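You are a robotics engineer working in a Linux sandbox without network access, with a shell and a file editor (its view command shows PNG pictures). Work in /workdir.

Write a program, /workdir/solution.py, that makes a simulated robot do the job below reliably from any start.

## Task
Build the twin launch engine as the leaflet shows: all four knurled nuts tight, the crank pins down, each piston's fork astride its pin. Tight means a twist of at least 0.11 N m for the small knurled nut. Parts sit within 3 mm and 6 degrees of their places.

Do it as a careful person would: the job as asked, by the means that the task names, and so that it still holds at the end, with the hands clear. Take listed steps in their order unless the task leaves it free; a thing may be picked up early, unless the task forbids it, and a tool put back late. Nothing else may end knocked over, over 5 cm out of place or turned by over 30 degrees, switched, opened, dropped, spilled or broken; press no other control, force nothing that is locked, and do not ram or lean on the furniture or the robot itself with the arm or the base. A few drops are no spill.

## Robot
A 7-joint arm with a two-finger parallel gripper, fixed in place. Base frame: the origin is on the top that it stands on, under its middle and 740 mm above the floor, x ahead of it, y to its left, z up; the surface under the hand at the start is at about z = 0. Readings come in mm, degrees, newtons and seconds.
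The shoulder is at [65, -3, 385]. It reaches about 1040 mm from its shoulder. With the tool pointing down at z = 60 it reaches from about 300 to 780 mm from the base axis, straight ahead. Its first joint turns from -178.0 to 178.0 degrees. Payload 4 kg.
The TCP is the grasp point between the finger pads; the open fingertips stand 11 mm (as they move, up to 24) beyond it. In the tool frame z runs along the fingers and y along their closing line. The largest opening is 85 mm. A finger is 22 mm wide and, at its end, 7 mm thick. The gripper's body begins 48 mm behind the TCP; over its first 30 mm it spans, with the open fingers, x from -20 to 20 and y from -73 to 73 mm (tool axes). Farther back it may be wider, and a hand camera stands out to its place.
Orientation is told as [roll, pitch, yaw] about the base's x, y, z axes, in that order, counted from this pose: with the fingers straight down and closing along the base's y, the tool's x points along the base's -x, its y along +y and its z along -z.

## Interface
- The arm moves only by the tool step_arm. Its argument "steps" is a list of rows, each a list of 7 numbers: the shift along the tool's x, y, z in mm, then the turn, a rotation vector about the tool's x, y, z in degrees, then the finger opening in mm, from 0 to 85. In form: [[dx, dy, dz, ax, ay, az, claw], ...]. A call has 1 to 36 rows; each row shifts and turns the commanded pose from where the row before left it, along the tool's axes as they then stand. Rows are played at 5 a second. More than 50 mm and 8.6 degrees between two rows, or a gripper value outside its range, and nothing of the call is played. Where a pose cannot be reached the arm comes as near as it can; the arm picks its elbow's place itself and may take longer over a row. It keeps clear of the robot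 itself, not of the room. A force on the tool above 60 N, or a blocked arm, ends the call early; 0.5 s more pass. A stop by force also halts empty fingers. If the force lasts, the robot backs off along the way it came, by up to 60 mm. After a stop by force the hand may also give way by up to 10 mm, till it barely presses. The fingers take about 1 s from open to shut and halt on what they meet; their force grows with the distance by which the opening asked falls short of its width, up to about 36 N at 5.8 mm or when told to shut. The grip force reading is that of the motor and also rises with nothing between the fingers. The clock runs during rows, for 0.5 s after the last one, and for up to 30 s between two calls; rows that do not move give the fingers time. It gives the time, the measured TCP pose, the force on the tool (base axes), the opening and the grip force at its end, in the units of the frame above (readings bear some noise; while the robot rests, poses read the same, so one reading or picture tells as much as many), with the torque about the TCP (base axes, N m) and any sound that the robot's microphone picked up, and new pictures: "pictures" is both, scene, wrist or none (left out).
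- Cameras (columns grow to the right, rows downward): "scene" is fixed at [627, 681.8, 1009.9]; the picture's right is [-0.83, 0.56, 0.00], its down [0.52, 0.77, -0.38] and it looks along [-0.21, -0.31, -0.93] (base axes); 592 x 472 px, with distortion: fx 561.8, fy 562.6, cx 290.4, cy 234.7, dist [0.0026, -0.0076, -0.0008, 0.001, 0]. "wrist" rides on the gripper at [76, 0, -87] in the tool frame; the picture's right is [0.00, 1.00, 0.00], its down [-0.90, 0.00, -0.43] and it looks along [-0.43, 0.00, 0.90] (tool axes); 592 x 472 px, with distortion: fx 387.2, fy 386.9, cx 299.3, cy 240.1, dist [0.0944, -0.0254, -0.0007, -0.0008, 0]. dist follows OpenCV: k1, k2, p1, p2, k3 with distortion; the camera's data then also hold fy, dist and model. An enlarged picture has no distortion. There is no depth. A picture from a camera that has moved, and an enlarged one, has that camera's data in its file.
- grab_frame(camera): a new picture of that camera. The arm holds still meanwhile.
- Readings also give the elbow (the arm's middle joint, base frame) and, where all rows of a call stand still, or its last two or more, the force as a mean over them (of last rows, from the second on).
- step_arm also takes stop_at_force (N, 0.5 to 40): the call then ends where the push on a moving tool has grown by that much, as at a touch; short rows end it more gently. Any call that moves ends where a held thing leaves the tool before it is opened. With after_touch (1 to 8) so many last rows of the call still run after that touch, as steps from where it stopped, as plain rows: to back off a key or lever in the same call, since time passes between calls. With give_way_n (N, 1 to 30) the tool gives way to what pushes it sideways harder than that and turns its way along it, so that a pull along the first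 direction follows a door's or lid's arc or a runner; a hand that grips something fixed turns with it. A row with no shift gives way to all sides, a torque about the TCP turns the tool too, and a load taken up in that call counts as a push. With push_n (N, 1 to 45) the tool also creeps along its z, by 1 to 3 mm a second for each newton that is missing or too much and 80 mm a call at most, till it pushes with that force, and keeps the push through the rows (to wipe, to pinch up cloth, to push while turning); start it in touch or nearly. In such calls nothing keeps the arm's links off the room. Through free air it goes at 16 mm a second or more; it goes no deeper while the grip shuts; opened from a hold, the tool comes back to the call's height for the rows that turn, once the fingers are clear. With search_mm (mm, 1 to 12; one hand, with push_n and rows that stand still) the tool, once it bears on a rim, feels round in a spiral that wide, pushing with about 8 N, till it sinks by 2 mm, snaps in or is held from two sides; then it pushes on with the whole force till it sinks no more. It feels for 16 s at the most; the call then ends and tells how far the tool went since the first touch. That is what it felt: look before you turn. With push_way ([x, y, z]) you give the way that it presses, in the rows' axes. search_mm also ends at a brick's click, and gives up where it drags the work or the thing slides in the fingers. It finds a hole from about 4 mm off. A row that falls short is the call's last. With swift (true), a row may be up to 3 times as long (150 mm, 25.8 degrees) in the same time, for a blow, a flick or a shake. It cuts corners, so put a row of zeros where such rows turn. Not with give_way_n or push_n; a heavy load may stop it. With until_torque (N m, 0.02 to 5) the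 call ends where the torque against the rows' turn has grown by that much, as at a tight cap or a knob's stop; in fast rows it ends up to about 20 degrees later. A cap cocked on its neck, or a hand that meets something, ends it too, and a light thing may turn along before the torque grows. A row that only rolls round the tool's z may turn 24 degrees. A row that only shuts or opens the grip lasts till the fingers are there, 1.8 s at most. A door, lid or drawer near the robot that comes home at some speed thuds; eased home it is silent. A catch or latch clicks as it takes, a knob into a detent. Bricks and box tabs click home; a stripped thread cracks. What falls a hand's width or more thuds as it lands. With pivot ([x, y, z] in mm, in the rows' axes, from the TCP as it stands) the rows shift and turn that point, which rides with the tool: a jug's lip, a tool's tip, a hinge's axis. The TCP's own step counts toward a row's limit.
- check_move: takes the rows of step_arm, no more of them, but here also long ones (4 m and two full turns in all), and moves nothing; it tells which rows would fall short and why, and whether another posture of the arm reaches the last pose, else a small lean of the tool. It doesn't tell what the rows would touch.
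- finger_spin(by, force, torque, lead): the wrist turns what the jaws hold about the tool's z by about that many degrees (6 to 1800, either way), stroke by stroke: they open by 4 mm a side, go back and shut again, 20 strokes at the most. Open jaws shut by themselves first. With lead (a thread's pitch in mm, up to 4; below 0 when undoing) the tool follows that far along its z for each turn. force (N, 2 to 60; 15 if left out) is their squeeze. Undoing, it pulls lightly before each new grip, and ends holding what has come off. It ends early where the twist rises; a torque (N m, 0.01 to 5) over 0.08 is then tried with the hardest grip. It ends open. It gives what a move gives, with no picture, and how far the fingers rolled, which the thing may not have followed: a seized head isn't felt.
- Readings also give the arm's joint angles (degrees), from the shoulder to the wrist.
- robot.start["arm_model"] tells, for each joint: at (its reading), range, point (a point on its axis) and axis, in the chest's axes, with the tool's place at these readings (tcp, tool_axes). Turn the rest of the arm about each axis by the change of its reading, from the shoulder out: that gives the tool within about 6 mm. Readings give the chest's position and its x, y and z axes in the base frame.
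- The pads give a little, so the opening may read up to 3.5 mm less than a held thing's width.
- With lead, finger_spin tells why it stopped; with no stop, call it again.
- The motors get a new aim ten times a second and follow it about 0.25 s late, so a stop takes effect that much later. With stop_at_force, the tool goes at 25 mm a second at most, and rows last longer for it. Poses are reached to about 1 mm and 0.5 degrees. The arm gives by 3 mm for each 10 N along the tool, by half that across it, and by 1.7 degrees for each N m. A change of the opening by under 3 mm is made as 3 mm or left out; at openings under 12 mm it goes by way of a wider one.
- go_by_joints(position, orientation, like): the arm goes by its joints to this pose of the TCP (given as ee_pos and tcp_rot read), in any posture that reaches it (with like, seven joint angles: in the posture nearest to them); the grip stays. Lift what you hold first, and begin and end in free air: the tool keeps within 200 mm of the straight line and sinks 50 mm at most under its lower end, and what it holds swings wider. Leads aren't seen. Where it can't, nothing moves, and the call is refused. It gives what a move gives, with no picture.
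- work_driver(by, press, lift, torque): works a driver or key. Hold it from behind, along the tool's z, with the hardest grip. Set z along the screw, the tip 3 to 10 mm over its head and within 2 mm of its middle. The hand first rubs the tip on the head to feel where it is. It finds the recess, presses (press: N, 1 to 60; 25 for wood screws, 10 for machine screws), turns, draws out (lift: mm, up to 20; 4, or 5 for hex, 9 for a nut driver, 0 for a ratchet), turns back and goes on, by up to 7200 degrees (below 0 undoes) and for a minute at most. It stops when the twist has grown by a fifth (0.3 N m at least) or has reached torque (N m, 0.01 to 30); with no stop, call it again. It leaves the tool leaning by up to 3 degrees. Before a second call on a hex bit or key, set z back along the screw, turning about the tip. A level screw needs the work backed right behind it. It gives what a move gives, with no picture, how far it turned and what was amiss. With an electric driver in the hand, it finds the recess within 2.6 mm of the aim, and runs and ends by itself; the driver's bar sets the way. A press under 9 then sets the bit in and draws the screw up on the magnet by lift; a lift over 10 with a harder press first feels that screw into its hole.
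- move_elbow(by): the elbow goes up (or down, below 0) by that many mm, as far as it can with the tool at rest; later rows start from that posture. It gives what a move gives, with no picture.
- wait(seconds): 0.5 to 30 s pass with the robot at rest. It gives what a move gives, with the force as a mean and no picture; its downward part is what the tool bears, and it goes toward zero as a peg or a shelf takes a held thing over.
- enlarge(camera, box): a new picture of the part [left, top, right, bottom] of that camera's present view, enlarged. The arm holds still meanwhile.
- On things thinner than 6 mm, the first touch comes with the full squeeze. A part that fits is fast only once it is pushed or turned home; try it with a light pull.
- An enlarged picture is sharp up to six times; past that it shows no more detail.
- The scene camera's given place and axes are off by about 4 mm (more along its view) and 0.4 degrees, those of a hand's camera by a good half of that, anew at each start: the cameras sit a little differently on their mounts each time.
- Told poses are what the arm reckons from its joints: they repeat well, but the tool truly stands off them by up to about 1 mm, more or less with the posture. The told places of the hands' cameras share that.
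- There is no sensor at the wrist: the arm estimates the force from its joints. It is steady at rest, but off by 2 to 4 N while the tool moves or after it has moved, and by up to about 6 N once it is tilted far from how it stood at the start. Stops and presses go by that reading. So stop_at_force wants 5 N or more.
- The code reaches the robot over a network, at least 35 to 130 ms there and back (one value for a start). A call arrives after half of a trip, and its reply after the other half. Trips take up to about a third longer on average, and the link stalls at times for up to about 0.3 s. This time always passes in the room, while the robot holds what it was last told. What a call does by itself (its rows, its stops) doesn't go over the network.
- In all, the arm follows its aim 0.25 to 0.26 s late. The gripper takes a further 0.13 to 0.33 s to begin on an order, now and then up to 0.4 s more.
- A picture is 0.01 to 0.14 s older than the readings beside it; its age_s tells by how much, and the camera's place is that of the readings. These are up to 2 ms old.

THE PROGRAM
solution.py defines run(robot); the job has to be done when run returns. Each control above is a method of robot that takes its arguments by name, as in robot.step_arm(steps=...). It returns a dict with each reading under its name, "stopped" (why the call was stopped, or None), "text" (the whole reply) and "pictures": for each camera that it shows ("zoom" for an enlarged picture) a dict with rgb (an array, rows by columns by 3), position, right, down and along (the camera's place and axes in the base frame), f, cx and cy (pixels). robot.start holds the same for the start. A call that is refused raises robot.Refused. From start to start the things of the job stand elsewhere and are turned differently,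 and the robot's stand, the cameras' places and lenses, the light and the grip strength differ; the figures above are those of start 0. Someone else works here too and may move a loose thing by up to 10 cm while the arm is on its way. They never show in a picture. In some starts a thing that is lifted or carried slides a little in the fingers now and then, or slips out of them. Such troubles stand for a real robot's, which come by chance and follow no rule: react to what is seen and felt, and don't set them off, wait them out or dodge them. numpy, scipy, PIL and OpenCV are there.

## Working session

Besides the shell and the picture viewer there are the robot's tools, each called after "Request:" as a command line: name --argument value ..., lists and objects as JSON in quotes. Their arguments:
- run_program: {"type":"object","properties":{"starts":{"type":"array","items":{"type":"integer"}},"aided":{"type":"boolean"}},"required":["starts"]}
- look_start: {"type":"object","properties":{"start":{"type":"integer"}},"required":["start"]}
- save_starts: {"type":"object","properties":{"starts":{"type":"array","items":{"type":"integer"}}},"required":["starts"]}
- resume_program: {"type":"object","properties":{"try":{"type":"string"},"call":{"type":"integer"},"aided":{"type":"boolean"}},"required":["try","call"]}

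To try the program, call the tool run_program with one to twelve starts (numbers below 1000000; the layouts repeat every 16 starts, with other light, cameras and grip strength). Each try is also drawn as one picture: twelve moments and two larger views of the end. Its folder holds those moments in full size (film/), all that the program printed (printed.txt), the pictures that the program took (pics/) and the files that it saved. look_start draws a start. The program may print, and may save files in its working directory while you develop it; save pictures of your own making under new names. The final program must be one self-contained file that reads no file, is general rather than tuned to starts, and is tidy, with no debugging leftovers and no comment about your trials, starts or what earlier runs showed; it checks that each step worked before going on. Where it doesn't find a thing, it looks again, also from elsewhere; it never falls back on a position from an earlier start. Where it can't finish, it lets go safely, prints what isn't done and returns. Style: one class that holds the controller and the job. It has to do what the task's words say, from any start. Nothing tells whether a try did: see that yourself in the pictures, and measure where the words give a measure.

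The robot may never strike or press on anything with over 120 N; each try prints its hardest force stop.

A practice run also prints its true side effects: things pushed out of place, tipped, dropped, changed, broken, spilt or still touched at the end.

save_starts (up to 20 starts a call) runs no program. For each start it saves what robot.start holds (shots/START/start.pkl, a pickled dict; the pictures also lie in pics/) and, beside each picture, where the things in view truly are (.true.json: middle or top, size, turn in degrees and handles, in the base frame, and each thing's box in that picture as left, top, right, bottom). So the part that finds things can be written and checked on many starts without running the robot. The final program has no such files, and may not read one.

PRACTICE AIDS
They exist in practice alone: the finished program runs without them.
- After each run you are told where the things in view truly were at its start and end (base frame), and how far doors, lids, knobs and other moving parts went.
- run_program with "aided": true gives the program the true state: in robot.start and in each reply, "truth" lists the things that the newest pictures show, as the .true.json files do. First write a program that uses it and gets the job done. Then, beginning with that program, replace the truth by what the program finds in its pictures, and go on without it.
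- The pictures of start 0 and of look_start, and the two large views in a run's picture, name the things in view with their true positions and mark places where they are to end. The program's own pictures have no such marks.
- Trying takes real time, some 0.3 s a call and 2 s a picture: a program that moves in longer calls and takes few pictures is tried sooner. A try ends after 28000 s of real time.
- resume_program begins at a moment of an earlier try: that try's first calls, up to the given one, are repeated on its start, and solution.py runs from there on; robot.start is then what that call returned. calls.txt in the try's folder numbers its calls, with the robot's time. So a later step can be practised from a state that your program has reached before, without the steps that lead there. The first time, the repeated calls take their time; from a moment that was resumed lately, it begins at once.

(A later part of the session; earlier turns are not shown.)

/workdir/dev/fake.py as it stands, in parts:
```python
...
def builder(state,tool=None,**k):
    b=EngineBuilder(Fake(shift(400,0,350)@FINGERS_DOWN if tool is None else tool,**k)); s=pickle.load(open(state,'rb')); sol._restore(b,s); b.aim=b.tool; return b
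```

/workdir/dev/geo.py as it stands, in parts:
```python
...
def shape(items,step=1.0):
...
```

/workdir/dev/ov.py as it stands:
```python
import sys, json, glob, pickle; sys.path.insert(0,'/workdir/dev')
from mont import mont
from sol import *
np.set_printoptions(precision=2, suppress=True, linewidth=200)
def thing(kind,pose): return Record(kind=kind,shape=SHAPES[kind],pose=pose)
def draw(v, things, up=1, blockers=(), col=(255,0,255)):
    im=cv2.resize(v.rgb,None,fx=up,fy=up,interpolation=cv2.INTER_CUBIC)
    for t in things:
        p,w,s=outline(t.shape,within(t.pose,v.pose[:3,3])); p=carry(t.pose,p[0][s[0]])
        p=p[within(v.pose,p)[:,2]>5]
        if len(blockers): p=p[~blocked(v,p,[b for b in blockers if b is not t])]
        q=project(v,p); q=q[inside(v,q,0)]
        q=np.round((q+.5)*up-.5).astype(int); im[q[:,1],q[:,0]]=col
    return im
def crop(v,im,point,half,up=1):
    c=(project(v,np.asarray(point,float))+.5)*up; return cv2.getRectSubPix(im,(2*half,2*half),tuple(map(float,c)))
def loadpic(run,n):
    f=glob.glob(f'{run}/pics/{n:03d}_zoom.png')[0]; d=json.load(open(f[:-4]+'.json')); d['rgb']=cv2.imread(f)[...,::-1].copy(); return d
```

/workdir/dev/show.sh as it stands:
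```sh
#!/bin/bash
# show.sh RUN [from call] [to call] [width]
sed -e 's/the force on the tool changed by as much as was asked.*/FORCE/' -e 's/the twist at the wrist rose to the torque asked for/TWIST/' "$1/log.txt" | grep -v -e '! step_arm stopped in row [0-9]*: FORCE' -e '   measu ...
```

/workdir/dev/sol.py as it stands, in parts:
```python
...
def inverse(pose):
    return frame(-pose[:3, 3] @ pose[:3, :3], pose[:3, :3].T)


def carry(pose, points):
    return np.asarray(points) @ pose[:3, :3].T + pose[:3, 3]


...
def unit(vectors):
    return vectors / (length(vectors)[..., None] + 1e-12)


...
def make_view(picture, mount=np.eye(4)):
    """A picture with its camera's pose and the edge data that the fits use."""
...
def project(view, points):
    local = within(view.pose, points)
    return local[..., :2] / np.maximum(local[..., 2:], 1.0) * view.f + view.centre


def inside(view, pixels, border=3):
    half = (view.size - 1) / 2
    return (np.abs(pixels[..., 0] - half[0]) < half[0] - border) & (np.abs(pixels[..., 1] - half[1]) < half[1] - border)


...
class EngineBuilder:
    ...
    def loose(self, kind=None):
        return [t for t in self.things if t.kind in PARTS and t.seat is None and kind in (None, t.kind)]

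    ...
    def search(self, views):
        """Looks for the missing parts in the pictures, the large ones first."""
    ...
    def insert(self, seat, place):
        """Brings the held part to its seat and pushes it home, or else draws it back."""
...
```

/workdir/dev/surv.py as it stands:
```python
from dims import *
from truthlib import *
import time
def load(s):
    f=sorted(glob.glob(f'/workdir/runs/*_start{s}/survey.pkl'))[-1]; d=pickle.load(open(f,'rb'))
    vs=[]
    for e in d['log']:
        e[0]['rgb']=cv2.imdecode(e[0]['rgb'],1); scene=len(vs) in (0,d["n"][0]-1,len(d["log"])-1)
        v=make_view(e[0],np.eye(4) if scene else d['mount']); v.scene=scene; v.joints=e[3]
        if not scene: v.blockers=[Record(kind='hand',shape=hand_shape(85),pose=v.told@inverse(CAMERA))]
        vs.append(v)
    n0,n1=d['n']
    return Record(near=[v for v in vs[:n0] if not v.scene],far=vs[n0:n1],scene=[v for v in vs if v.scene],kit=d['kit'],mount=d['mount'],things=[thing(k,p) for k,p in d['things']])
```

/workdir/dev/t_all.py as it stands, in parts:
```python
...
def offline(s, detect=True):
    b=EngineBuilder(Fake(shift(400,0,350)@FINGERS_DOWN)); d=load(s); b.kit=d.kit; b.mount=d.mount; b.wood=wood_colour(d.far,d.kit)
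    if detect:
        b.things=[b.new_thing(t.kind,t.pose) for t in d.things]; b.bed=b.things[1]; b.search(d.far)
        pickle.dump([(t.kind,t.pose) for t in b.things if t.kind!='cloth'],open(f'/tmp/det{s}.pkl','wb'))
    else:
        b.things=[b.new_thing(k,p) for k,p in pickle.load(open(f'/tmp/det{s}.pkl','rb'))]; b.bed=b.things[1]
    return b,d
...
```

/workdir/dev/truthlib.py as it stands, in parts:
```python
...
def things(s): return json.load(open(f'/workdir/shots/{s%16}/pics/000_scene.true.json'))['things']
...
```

View /tmp/o.png

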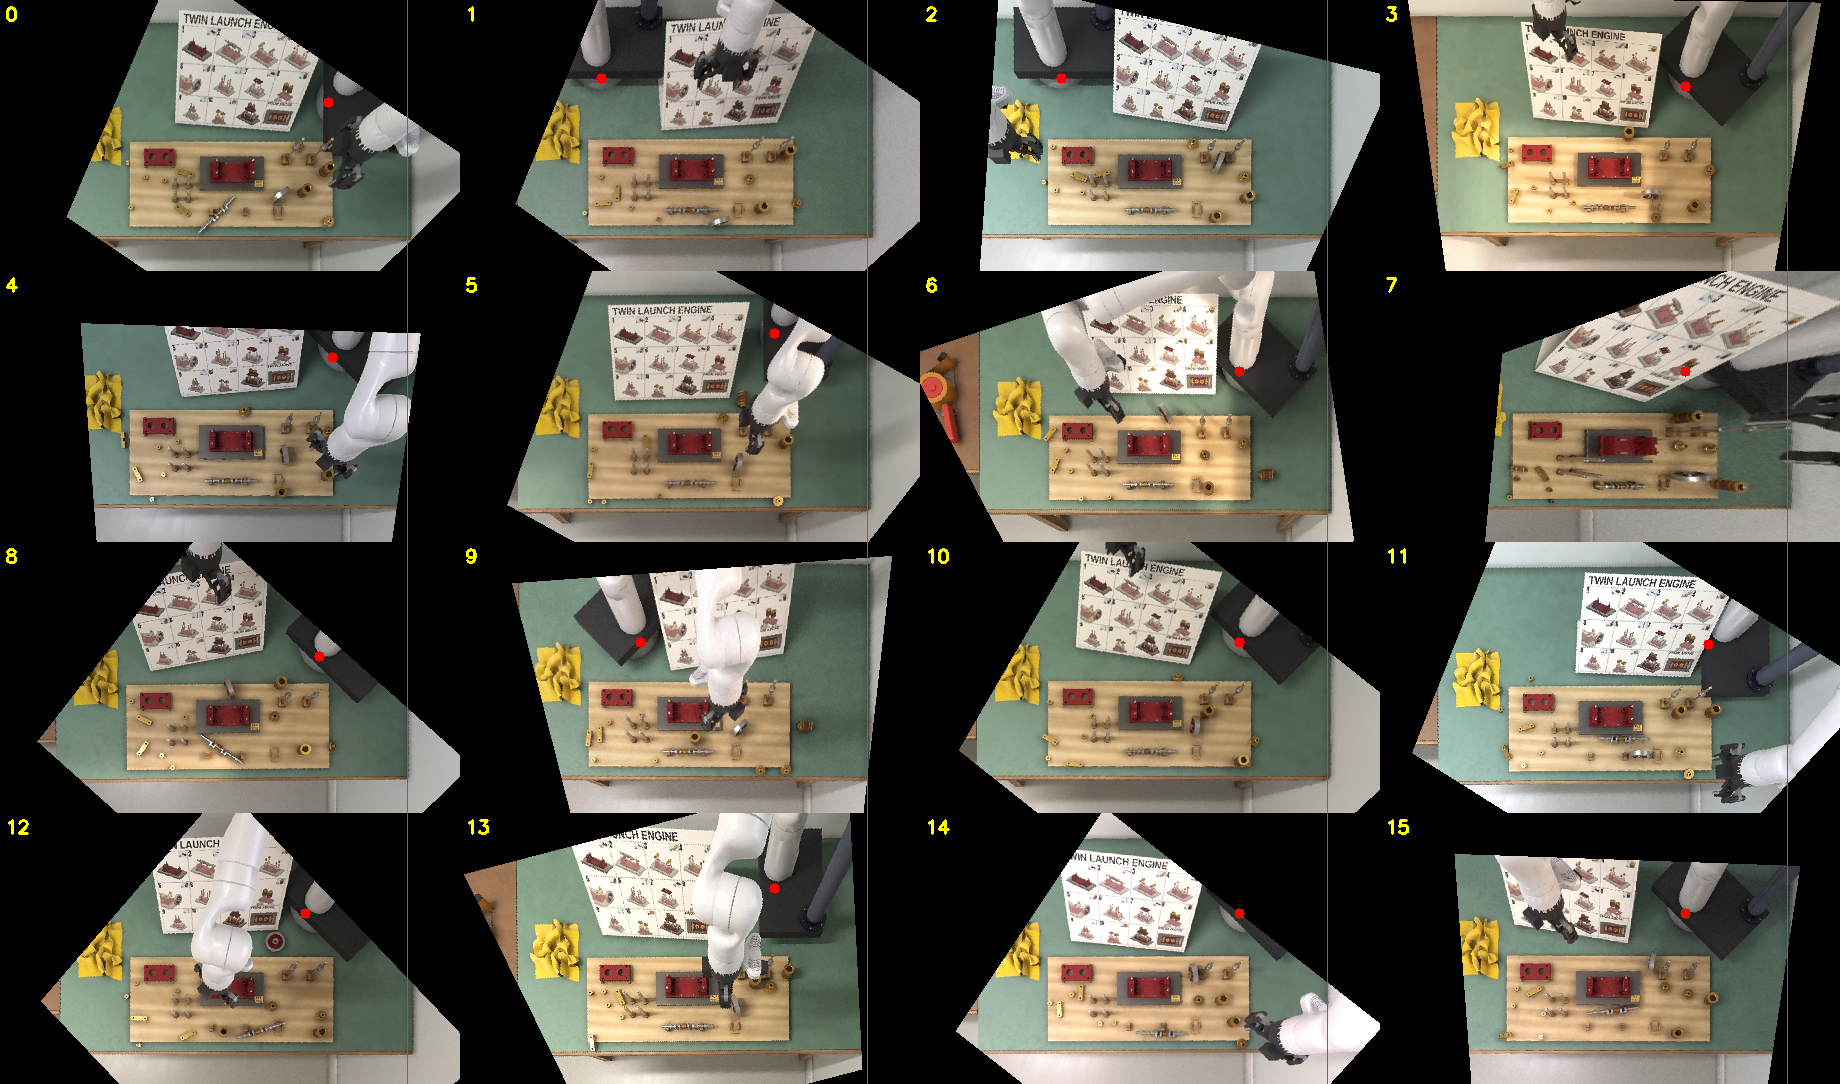

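```bash
cd /workdir; n=$(grep -n TROUBLE runs/034_start25/log.txt | head -20); echo "$n" | cut -c1-120; dev/show.sh runs/034_start25 760 960 170 | grep -v 'hardest press' | head -70
```

```text
184:353|609 TROUBLE the nut is no longer where it was
357:811|1155 TROUBLE the engine is not where it was
362:833|1188 TROUBLE the engine is not where it was
367:855|1219 TROUBLE the engine is not where it was
383:905|1291 TROUBLE the engine is not where it was
388:927|1324 TROUBLE the engine is not where it was
393:950|1355 TROUBLE the engine is not where it was
762   pre 0.60 0.88 [-0.41 0.11 0.00]
764   closed 36.70 37 22.60
767   hand 36.70 0.72 0.85 (0 0 0) [0.58 0.16 -0.84] [0.17 -0.28 0.00]
772   hand 36.70 0.66 0.60 (0 0 0) [-0.02 0.01 0.09] [0.00 0.04 0.00]
773   guide 0.63 541.60 [-0.03 -0.40 0.00]
776   hand 36.70 0.66 0.57 (0 0 0) [-0.00 -0.01 0.01] [0.01 0.00 0.00]
777   guide 0.63 508.13 [-0.00 -0.29 0.00]
781   stop [0.42 -0.55 -1.40] (-1.60 1.30 1.90)
782   home cylinder 1.40 [0.37 -0.33 -1.40] (-1.10 2.30 11.40)
787   guide 0.65 544.12 [-0.18 -0.49 0.00]
787   sits 0.66 0.62 [0.27 -0.11 1.49] 1.54 0.28 0.66 0.65 636.36
787 == seat cylinder [24.0 0.00 127.3]
794 inspect cylinder 2 [394.0 -39.4 18.82] 89.99 0.67 0.80 (0.97 0.74)
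794 plan (5.15 True 37 49 1.66)
798   pre 0.62 0.81 [-0.29 -0.17 0.00]
800   closed 36.70 37 23.10
803   hand 36.70 0.62 0.83 (0 0 0) [0.66 0.09 -0.59] [-0.00 0.38 -0.21]
804   ref 2 [17.00 59.0 2.00 22.0 -3.00 100.0 -152.0] [39.0 53.0 -0.00 108.0 53.0 102.0 15.00]
809   hand 36.70 0.66 0.66 (0 0 0) [0.11 0.00 -0.06] [0.00 0.05 0.01]
810   guide 0.25 330.99 [-2.60 -2.36 0.00]
811 TROUBLE the engine is not where it was
811 == seat cylinder [24.0 0.00 127.3]
826   engine 0.35 [0.70 0.13 -0.00] [0.00 -0.00 -0.01]
831   hand 36.70 0.66 0.66 (0 0 0) [-0.02 0.03 0.04] [0.00 -0.05 0.04]
832   guide 0.26 329.58 [-2.96 -2.24 -0.00]
833 TROUBLE the engine is not where it was
833 == seat cylinder [24.0 0.00 127.3]
848   engine 0.35 [0.54 0.13 -0.00] [-0.00 0.03 -0.01]
853   hand 36.70 0.66 0.62 (0 0 0) [-0.02 0.01 0.03] [-0.00 -0.02 -0.00]
854   guide 0.30 326.78 [-2.58 -3.68 -0.00]
855 TROUBLE the engine is not where it was
855 == seat cylinder [24.0 0.00 127.3]
870   engine 0.34 [0.72 0.04 -0.00] [-0.00 0.03 -0.00]
870   park [196.2 -29.1 44.6] 90.37
874   hand 36.70 0.58 0.94 (0 0 0) [-0.00 0.03 0.04] [0.00 -0.05 0.07]
878 == seat cylinder [24.0 0.00 127.3]
887 inspect cylinder 2 [167.2 -59.7 31.2] 90.00 0.65 0.89 (1.62 0.33)
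887 plan (5.36 True 37 49 3.03)
892   pre 0.60 0.97 [-0.48 -0.41 0.00]
894   closed 36.70 37 23.10
897   hand 36.70 0.57 0.94 (0 0 0) [0.80 0.38 -0.58] [0.00 0.22 0.13]
898   ref 2 [8.00 28.0 3.00 92.0 -1.00 57.0 -95.0] [39.0 60.0 0.00 106.0 52.0 99.0 11.00]
903   hand 36.70 0.67 0.63 (0 0 0) [0.05 -0.02 -0.01] [0.00 0.03 0.02]
904   guide 0.27 327.77 [-3.15 -2.23 -0.00]
905 TROUBLE the engine is not where it was
905 == seat cylinder [24.0 0.00 127.3]
919   engine 0.35 [0.66 0.19 -0.00] [-0.01 0.03 0.00]
925   hand 36.70 0.66 0.64 (0 0 0) [-0.04 -0.04 0.07] [-0.00 -0.06 -0.04]
926   guide 0.26 328.97 [-3.35 -2.47 -0.00]
927 TROUBLE the engine is not where it was
927 == seat cylinder [24.0 0.00 127.3]
942   engine 0.34 [0.72 -0.03 -0.00] [-0.00 0.03 -0.00]
948   hand 36.70 0.66 0.63 (0 0 0) [0.00 -0.02 0.01] [-0.00 -0.03 -0.03]
949   guide 0.26 330.30 [-3.10 -2.17 -0.00]
950 TROUBLE the engine is not where it was
950   park [196.3 -29.1 44.5] 90.17
951   ref 2 [39.0 60.0 1.00 106.0 52.0 98.0 12.00] [6.00 30.0 -0.00 88.0 -0.00 62.0 -96.0]
956   hand 36.70 0.58 0.95 (0 0 0) [0.01 0.03 0.09] [-0.00 -0.05 -0.02]
```

```bash
cd /workdir; dev/show.sh runs/034_start29 0 960 170 | head -50; ls runs/034_start29
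```

```text
20 kit 0.47 [375.2 369.5 0.01] [-0.32 -0.82 -0.04] [-0.10 -0.15 -0.16]
51 == seat crank [0.00 0.00 66.0]
58 inspect crank 2 [-12.18 -140.2 33.9] 89.85 0.49 0.83 (0.64 0.54)
58 plan (0.80 True 19.80 31.80 0.47)
63   pre 0.46 0.90 [0.04 -0.19 0.00]
65   closed 20.10 19.80 35.40
68   hand 20.10 0.52 0.96 (0 0 0) [-0.12 0.33 -0.23] [-0.01 0.05 0.28]
73   hand 20.10 0.55 0.85 (0 0 0) [0.07 0.00 -0.05] [-0.07 0.08 -0.05]
74   guide 0.52 829.73 [0.11 0.11 0.00]
77   hand 20.10 0.56 0.86 (0 0 0) [-0.01 0.01 0.01] [-0.02 -0.01 -0.02]
78   guide 0.52 811.00 [-0.02 0.13 0.00]
82   stop [0.16 0.13 -0.40] (-0.70 -0.20 -2.50)
82   home crank 0.40 [0.16 0.13 -0.40] (-0.70 -0.20 -2.50)
87   guide 0.51 935.59 [-0.02 0.13 0.00]
87   sits 0.51 0.72 [0.19 0.05 0.17] 0.26 0.11 0.51 0.51 791.29
94   crank 0.52 0.05 0.69
94 == seat keep [-62.0 0.00 71.8]
103 inspect keep 2 [-245.8 -28.9 19.26] 0.00 0.73 0.90 (1.12 0.75)
103 plan (2.25 True 57.70 64.70 0.00)
109   pre 0.63 0.97 [0.49 -0.06 0.00]
111   closed 58.10 57.70 35.50
114   hand 58.10 0.63 0.96 (0 0 0) [-0.11 0.38 -0.39] [-0.13 1.41 -0.09]
119   hand 58.10 0.68 0.94 (0 0 0) [-0.04 0.00 0.11] [-0.26 -2.01 -0.16]
120   guide 0.54 938.34 [0.46 -0.03 0.00]
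123   hand 58.10 0.68 0.93 (0 0 0) [0.02 0.02 -0.01] [-0.25 -0.05 -0.22]
124   guide 0.56 848.74 [0.21 -0.02 -0.00]
128   stop [-0.01 0.06 -1.02] (1.10 -0.20 -0.20)
129   home keep 1.12 [0.19 -0.04 -1.12] (-0.80 -1.00 6.60)
134   guide 0.54 964.80 [0.20 0.06 -0.00]
134   sits 0.71 0.97 [0.65 -0.61 1.45] 1.67 2.42 0.71 0.70 366.98
134 == seat keep [62.0 0.00 71.8]
143 inspect keep 2 [-350.0 -193.3 17.13] 20.98 0.66 0.70 (5.77 16.45)
143 plan None
143 TROUBLE the keep cannot be gripped where it lies
143 == seat keep [62.0 0.00 71.8]
150 inspect keep 2 [-350.1 -193.2 17.27] 20.63 0.67 0.70 (0.20 0.35)
150 plan None
150 TROUBLE the keep cannot be gripped where it lies
150 == seat keep [62.0 0.00 71.8]
157 inspect keep 2 [-350.0 -193.3 17.24] 20.64 0.66 0.69 (0.09 0.16)
157 plan None
157 TROUBLE the keep cannot be gripped where it lies
157 == seat keep [62.0 0.00 71.8]
164 inspect keep 2 [-349.7 -193.3 17.39] 20.65 0.67 0.70 (0.35 0.06)
164 plan None
164 TROUBLE the keep cannot be gripped where it lies
164 == seat keep [62.0 0.00 71.8]
171 inspect keep 2 [-349.8 -193.2 17.53] 20.65 0.67 0.68 (0.19 0.20)
171 plan None
171 TROUBLE the keep cannot be gripped where it lies
calls.txt
film
film.png
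log.txt
pics
printed.txt
solution.py
state_0051.pkl
state_0094.pkl
state_0134.pkl
state_0143.pkl
state_0150.pkl
state_0157.pkl
state_0164.pkl
state_0171.pkl
state_0178.pkl
state_0185.pkl
```

```bash
cd /workdir; export OMP_NUM_THREADS=1 OPENBLAS_NUM_THREADS=1; ls runs/034_start25/pics | grep -E '^(80|81)' ; ls runs/034_start25/*.pkl | tail -9 | tr '\n' ' '; cat > /tmp/w.py <<'E'
import sys; sys.path.insert(0,'/workdir/dev')
from fake import *
b=builder('/workdir/runs/034_start25/state_0811.pkl')
fs=sorted(glob.glob('/workdir/runs/034_start25/pics/*_zoom.png')); print(len(fs), fs[-3:])
E
python /tmp/w.py; grep -c enlarge runs/034_start25/calls.txt; awk '$1<=810 && /enlarge/' runs/034_start25/calls.txt | wc -l;  awk '$1<=143 && /enlarge/' runs/034_start29/calls.txt | wc -l
```

```text
804_zoom.json
804_zoom.png
805_zoom.json
805_zoom.png
809_zoom.json
809_zoom.png
812_zoom.json
812_zoom.png
816_zoom.json
816_zoom.png
runs/034_start25/state_0750.pkl runs/034_start25/state_0787.pkl runs/034_start25/state_0811.pkl runs/034_start25/state_0833.pkl runs/034_start25/state_0855.pkl runs/034_start25/state_0878.pkl runs/034_start25/state_0905.pkl runs/034_start25/state_0927.pkl runs/034_start25/state_0950.pkl 255 ['/workdir/runs/034_start25/pics/987_zoom.png', '/workdir/runs/034_start25/pics/992_zoom.png', '/workdir/runs/034_start25/pics/999_zoom.png']
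255
224
52
```

```bash
cd /workdir; export OMP_NUM_THREADS=1 OPENBLAS_NUM_THREADS=1; cat > /tmp/w.py <<'E'
import sys,re; sys.path.insert(0,'/workdir/dev')
from fake import *
def pics(run): return sorted(int(re.search(r'(\d+)_zoom',f).group(1)) for f in glob.glob(run+'/pics/*_zoom.png'))
R='/workdir/runs/034_start25'
b=builder(R+'/state_0811.pkl'); P=pics(R); print(P[220:226])
ims=[]
for n in P[222:224]:
    v=make_view(loadpic(R,n),b.mount); ims.append(draw(v,[t for t in b.things if t.seat or t is b.held or t.kind=='bed'],1,b.things[1:]))
R='/workdir/runs/034_start29'
b=builder(R+'/state_0143.pkl'); P=pics(R)
for n in P[50:52]:
    v=make_view(loadpic(R,n),b.mount); ims.append(draw(v,[t for t in b.things if t.kind in('keep','board','nut')],1))
cv2.imwrite('/tmp/o.png',np.vstack([np.hstack(ims[:2]),np.hstack(ims[2:])])[...,::-1])
E
python /tmp/w.py
```

```text
[889, 894, 902, 903, 909, 914]
```

View /tmp/o.png

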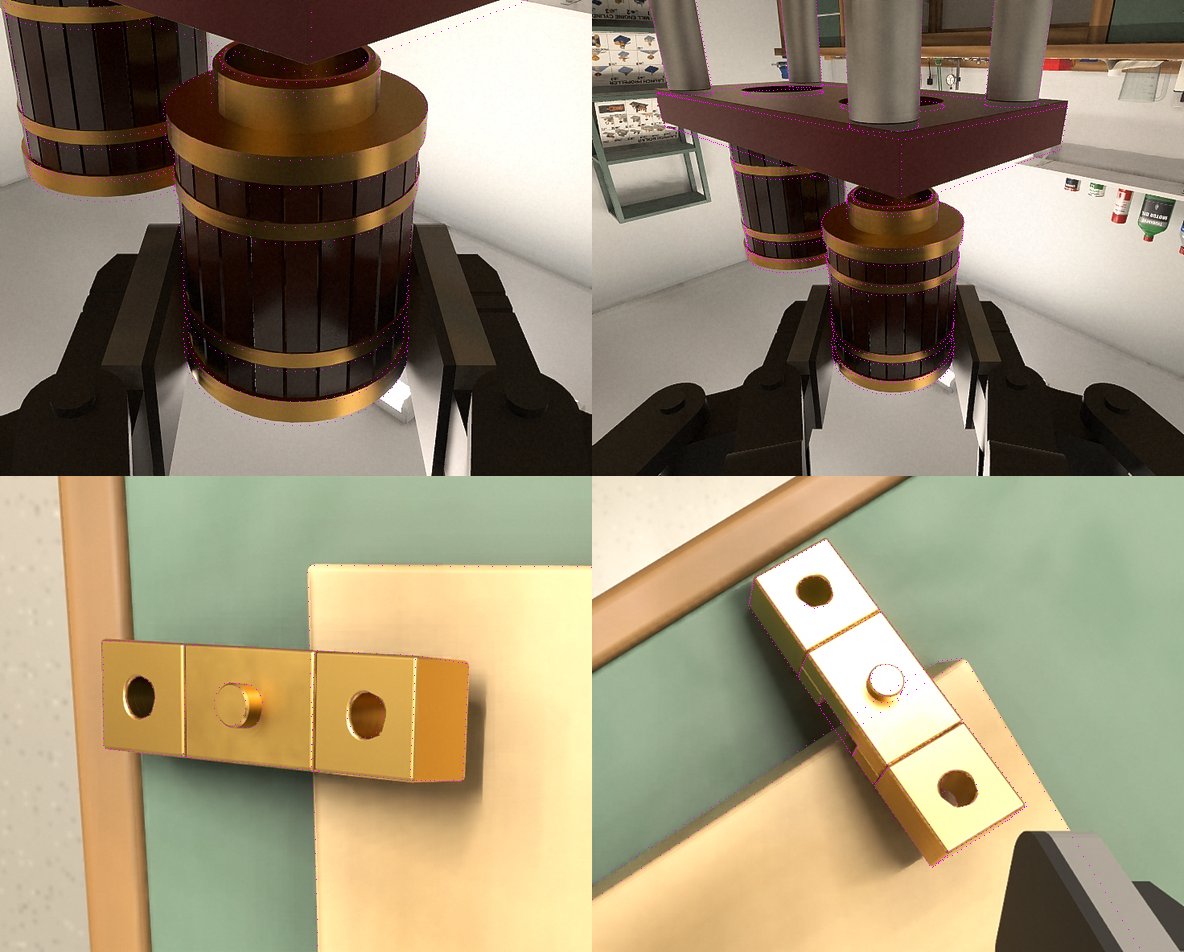

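```bash
cd /workdir; export OMP_NUM_THREADS=1 OPENBLAS_NUM_THREADS=1
ls /tmp/det*.pkl | tr '\n' ' '; cat > /tmp/w.py <<'E'
import sys,re; sys.path.insert(0,'/workdir/dev')
from t_all import *
ims=[]
for s in (0,11,14,15,8,12):
    b,d=offline(s,False); t=b.loose('crank')[0]; m=carry(t.pose,t.shape.middle)
    v=max([v for v in d.far if inside(v,project(v,m),110)] or [v for v in d.far if inside(v,project(v,m),50)],key=lambda v:unit(v.pose[:3,3]-m)[2])
    k=inverse(b.kit)@t.pose; print(s,k[:3,3],k[:3,0],k[:3,2])
    ims.append(crop(v,draw(v,[],2),m,280,2))
cv2.imwrite('/tmp/o.png',np.vstack([np.hstack(ims[:3]),np.hstack(ims[3:])])[...,::-1])
E
python /tmp/w.py
```

```text
/tmp/det0.pkl /tmp/det1.pkl /tmp/det11.pkl /tmp/det12.pkl /tmp/det14.pkl /tmp/det15.pkl /tmp/det2.pkl /tmp/det3.pkl /tmp/det4.pkl /tmp/det5.pkl /tmp/det6.pkl /tmp/det7.pkl /tmp/det8.pkl /tmp/det9.pkl 0 [ -47.2  -141.04   21.31] [-0.7  -0.71  0.  ] [-0.7   0.69  0.18]
11 [ 35.91 -74.86  21.84] [ 1.   -0.02 -0.  ] [0.02 0.98 0.17]
14 [  58.48 -164.73   22.26] [-1.    0.03 -0.  ] [0.03 0.98 0.19]
15 [ 29.42 -78.47  22.11] [-0.99 -0.12 -0.  ] [-0.12  0.98  0.18]
8 [ -32.12 -111.05   20.94] [ 0.83 -0.56  0.01] [0.55 0.81 0.22]
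12 [  90.43 -150.75   28.67] [-0.95 -0.3  -0.  ] [-0.14  0.43  0.89]
```

View /tmp/o.png

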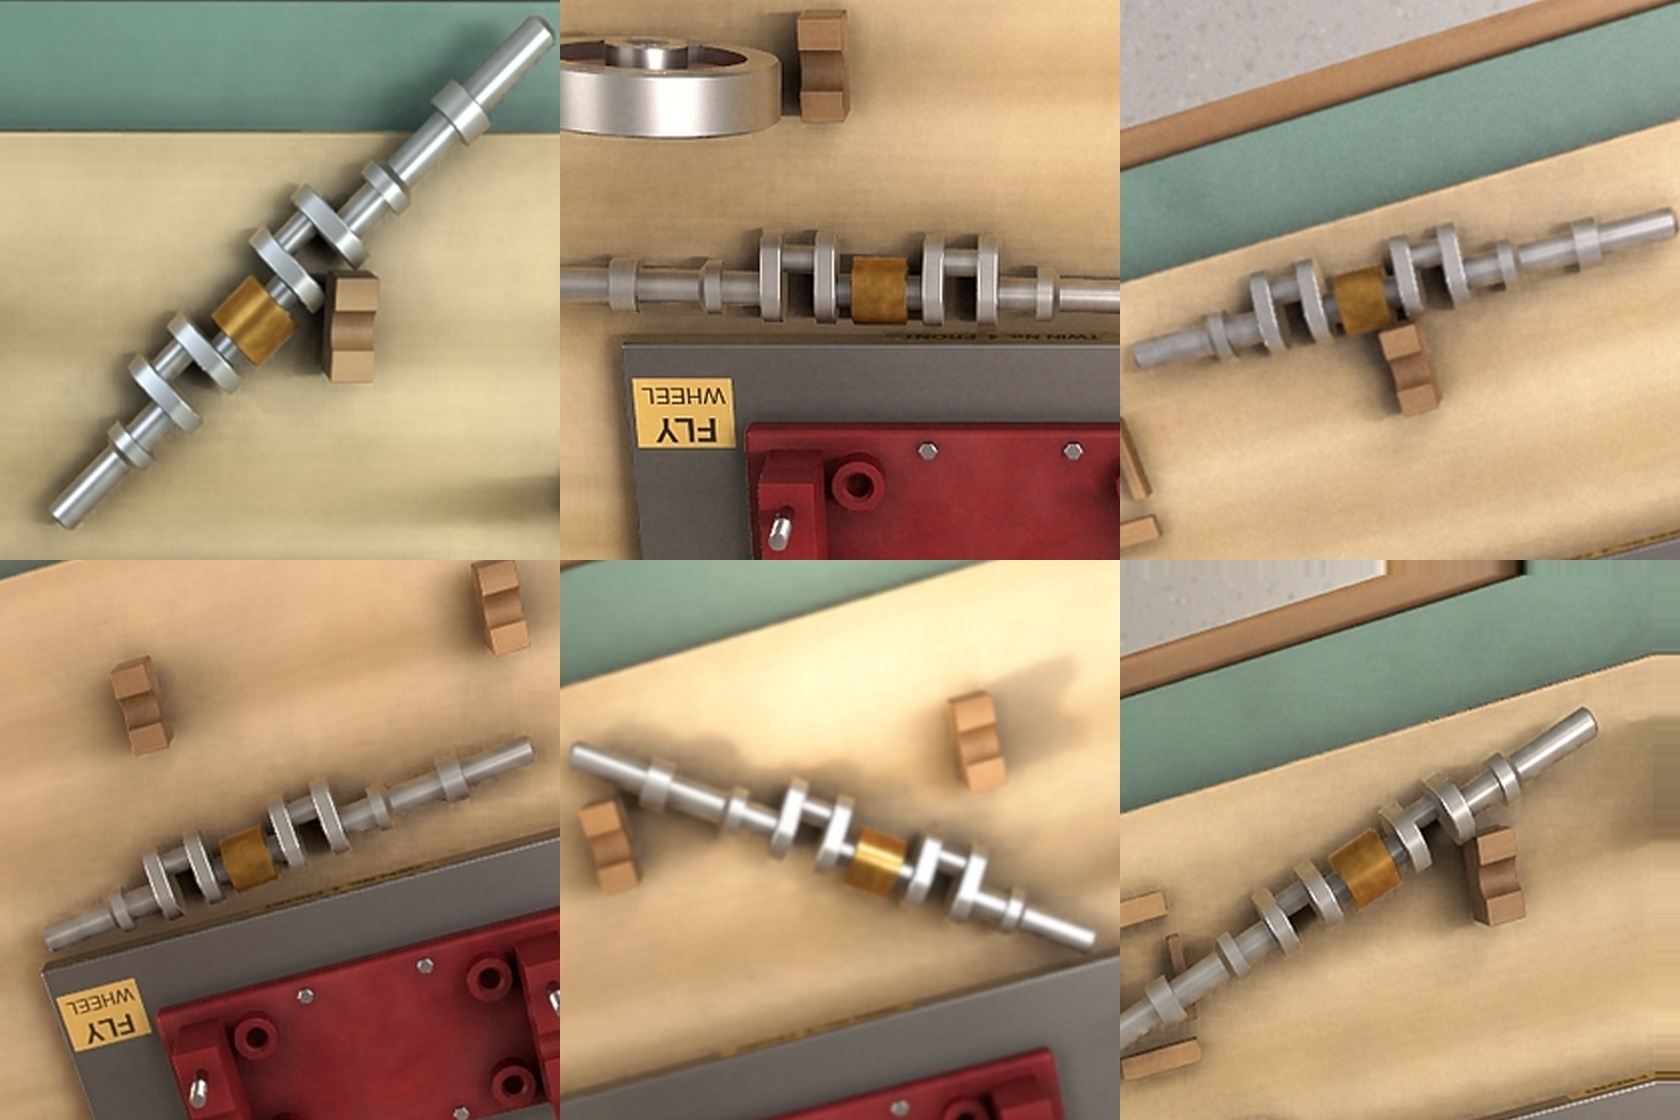

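```bash
cd /workdir; grep -B3 -A1 -H ' slip ' runs/03[0-4]*/log.txt | grep -v -e 'measure' -e '^--' | sed -e 's/runs\///' -e 's/\/log.txt//' | cut -c1-200 | grep -E 'slip|left the' | head -40; for s in 27 31 16 30; do dev/show.sh runs/034_start$s 0 100 | grep -E 'plan|closed|hand|crank' | head -7; done; grep -h 'no longer' runs/03[24]*/log.txt | wc -l
```

```text
034_start16:72|180   slip 0.00 17.10 [1.45 2.34 117.5]
034_start16-72|180 TROUBLE the crank slipped out of the fingers
034_start27:712|1464   slip 0.00 21.80 [-314.0 -172.2 128.2]
034_start27-712|1464 TROUBLE the nut slipped out of the fingers
034_start27:1288|2360   slip 0.00 20.50 [195.8 48.9 26.8]
034_start27-1288|2360 TROUBLE the piston slipped out of the fingers
034_start30:70|163   slip 13.60 24.10 [-0.47 -3.33 133.1]
034_start30-70|163 TROUBLE the crank slipped out of the fingers
51 == seat crank [0.00 0.00 66.0]
58 inspect crank 2 [36.0 -74.7 22.5] 90.12 0.50 0.93 (0.34 1.76)
58 plan (5.87 True 10 22 12.52)
65   closed 9.90 10 26.30
68   hand 9.50 0.49 0.62 (0 0 0) [2.00 0.23 14.87] [0.18 -9.56 -0.02]
73   hand 9.50 0.60 0.33 (5 5 20) [0.34 -0.02 2.27] [0.56 -1.43 0.04]
77   hand 9.50 0.61 0.24 (0 0 0) [-0.03 0.00 0.46] [0.56 -0.27 -0.02]
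51 == seat crank [0.00 0.00 66.0]
58 inspect crank 2 [29.5 -79.0 22.2] 90.04 0.48 0.89 (0.67 1.12)
58 plan (5.88 True 10 22 5.24)
65   closed 9.90 10 39.50
68   hand 9.90 0.53 0.63 (0 0 0) [0.35 0.48 -1.22] [0.05 -0.08 0.09]
73   hand 9.90 0.61 0.28 (0 0 0) [0.08 -0.13 -0.69] [-0.11 0.27 -0.09]
77   hand 9.90 0.63 0.33 (0 0 0) [-0.00 0.01 0.05] [-0.14 0.02 0.02]
51 == seat crank [0.00 0.00 66.0]
58 inspect crank 2 [-47.5 -140.8 22.2] 90.07 0.47 0.87 (0.57 1.01)
58 plan (5.45 True 10 22 2.93)
65   closed 10.00 10 20.80
68   hand 10.00 0.47 0.83 (0 5 8) [2.32 0.00 18.99] [0.15 12.10 0.17]
71 == seat crank [0.00 0.00 66.0]
72 TROUBLE the crank slipped out of the fingers
51 == seat crank [0.00 0.00 66.0]
58 inspect crank 2 [58.5 -164.0 22.1] 90.05 0.45 0.91 (0.44 0.40)
58 plan (5.33 True 10 22 4.02)
65   closed 9.90 10 24.00
68   hand 9.50 0.58 0.69 (0 0 0) [0.05 0.14 0.48] [0.09 -1.39 0.08]
70 TROUBLE the crank slipped out of the fingers
70 == seat crank [0.00 0.00 66.0]
4
```

```bash
cd /workdir; for d in runs/034_start{19,22,25,27,30,31} runs/032_start{4,12}; do echo "## $d"; awk '/== seat nut/{printf "\n"} /  nut /{printf "%s ", $4} /finger_spin/{ if (match($0,/[0-9]+ degrees/)) printf "[%s%s] ", substr($0,RSTART,RLENGTH-8), ($0 ~ /twist/ ? "T":"") } /TROUBLE.*nut/{printf "TRB "}' $d/log.txt | cut -c1-170 | head -7; echo; done; grep -h finger_spin runs/034_start19/log.txt | head -3 | cut -c1-400
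```

```text
## runs/034_start19

6.23 5.57 4.65 3.78 2.94 2.00 1.51 1.61 
6.00 5.31 4.49 3.82 3.05 2.16 1.49 1.35 
6.06 5.59 4.62 3.93 2.81 2.07 1.74 1.95 1.56 1.64 
5.90 5.44 4.66 4.07 3.17 1.85 1.40 1.73 

## runs/034_start22

6.00 5.36 4.61 3.84 2.88 2.04 1.42 1.74 
TRB 
5.92 5.29 4.40 3.57 2.77 2.17 1.35 1.30 
6.16 5.44 4.78 3.99 3.06 2.27 1.74 1.85 1.74 1.82 1.69 1.99 1.82 1.68 1.70 1.76 TRB 
1.88 1.96 1.87 1.72 1.72 1.70 1.57 1.80 
6.03 5.48 4.63 3.55 2.96 1.93 1.35 1.74 

## runs/034_start25

5.35 4.67 3.89 3.11 2.26 1.35 1.21 
5.49 4.78 4.29 2.96 2.41 1.31 1.11 
TRB 
5.29 4.54 3.90 2.82 2.42 1.21 1.21 
5.38 4.65 4.03 2.91 2.27 1.30 1.00 

## runs/034_start27

5.98 5.56 4.64 3.87 3.67 2.79 2.02 2.02 2.04 2.09 1.84 1.68 2.06 1.90 1.86 2.12 TRB 
1.89 1.85 2.10 1.97 1.91 1.89 1.68 2.01 1.98 1.86 1.97 2.02 1.94 1.92 2.04 1.94 TRB 
1.87 2.19 1.89 2.00 2.04 2.06 2.00 2.02 2.05 1.90 1.89 1.80 1.73 1.76 1.77 1.89 TRB 
2.04 2.09 2.02 1.99 2.00 2.06 2.01 1.90 1.67 1.71 2.03 1.84 2.02 2.03 1.94 2.02 TRB 
1.89 2.01 2.05 1.81 1.95 1.93 1.97 1.87 1.87 1.67 1.87 1.56 1.97 


## runs/034_start30

6.09 5.43 4.71 3.94 3.61 2.50 2.03 2.19 2.11 2.07 1.81 2.00 2.17 2.07 2.01 1.91 TRB 
1.93 1.96 2.14 2.26 2.24 2.20 1.82 2.04 2.05 2.10 1.95 1.91 2.03 2.06 1.77 1.94 TRB 
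2.10 2.36 1.89 1.76 1.87 1.93 2.04 2.18 2.00 2.16 1.97 2.21 2.02 2.14 2.04 2.26 TRB 
1.91 2.14 2.18 1.92 1.95 2.04 2.08 2.06 2.29 2.17 2.10 1.96 2.13 1.97 1.99 1.84 TRB 
2.06 2.05 2.27 2.22 2.13 2.14 1.98 2.02 2.14 1.95 1.98 2.04 1.92 2.22 2.04 1.83 TRB 
1.99 1.82 1.93 1.96 2.01 1.94 1.99 2.18 2.08 2.00 2.11 2.11 2.39 2.08 2.05 2.19 TRB 

## runs/034_start31

6.38 5.84 4.85 4.27 3.15 2.41 2.06 2.00 2.14 2.13 2.13 1.96 2.21 2.20 2.33 1.91 TRB 
2.15 2.00 1.97 2.27 1.95 2.02 2.15 1.86 1.93 1.80 2.00 2.05 1.96 2.21 2.17 2.06 TRB 
1.93 1.84 1.92 1.98 2.11 2.12 2.04 2.23 2.07 2.15 1.94 1.96 1.98 1.95 1.86 2.04 TRB 
2.09 1.90 1.98 2.12 1.98 2.13 2.21 1.99 1.99 2.01 2.08 2.12 2.04 2.09 1.96 2.08 TRB 
1.95 2.06 2.06 2.03 2.06 1.85 1.90 1.99 1.99 1.97 1.90 1.87 1.94 2.02 2.03 1.94 TRB 
1.94 1.98 1.85 2.01 2.06 2.00 1.95 1.94 1.82 1.99 1.94 1.94 1.99 1.92 2.09 1.91 TRB 

## runs/032_start4

TRB 
5.43 4.93 3.95 3.27 2.46 1.94 1.14 1.22 
5.37 4.54 3.73 3.04 2.36 1.69 1.36 1.14 

5.61 4.95 3.97 3.26 2.66 1.73 1.41 1.35 


## runs/032_start12

TRB 
5.67 5.17 4.40 3.67 2.84 2.22 1.44 1.61 
5.63 5.14 4.23 3.49 2.85 2.13 1.30 1.46 
5.81 5.19 4.52 3.33 2.43 1.83 1.25 1.44 

5.83 5.42 4.33 3.57 2.80 1.93 1.58 1.23 

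282|421    ! finger_spin fingers rolled: 0.0 | strokes: 2 | stopped: the twist at the wrist rose to the torque asked for
359|577    ! finger_spin fingers rolled: 0.0 | strokes: 2 | stopped: the twist at the wrist rose to the torque asked for
444|702    ! finger_spin fingers rolled: 0.0 | strokes: 2 | stopped: the twist at the wrist rose to the torque asked for
```

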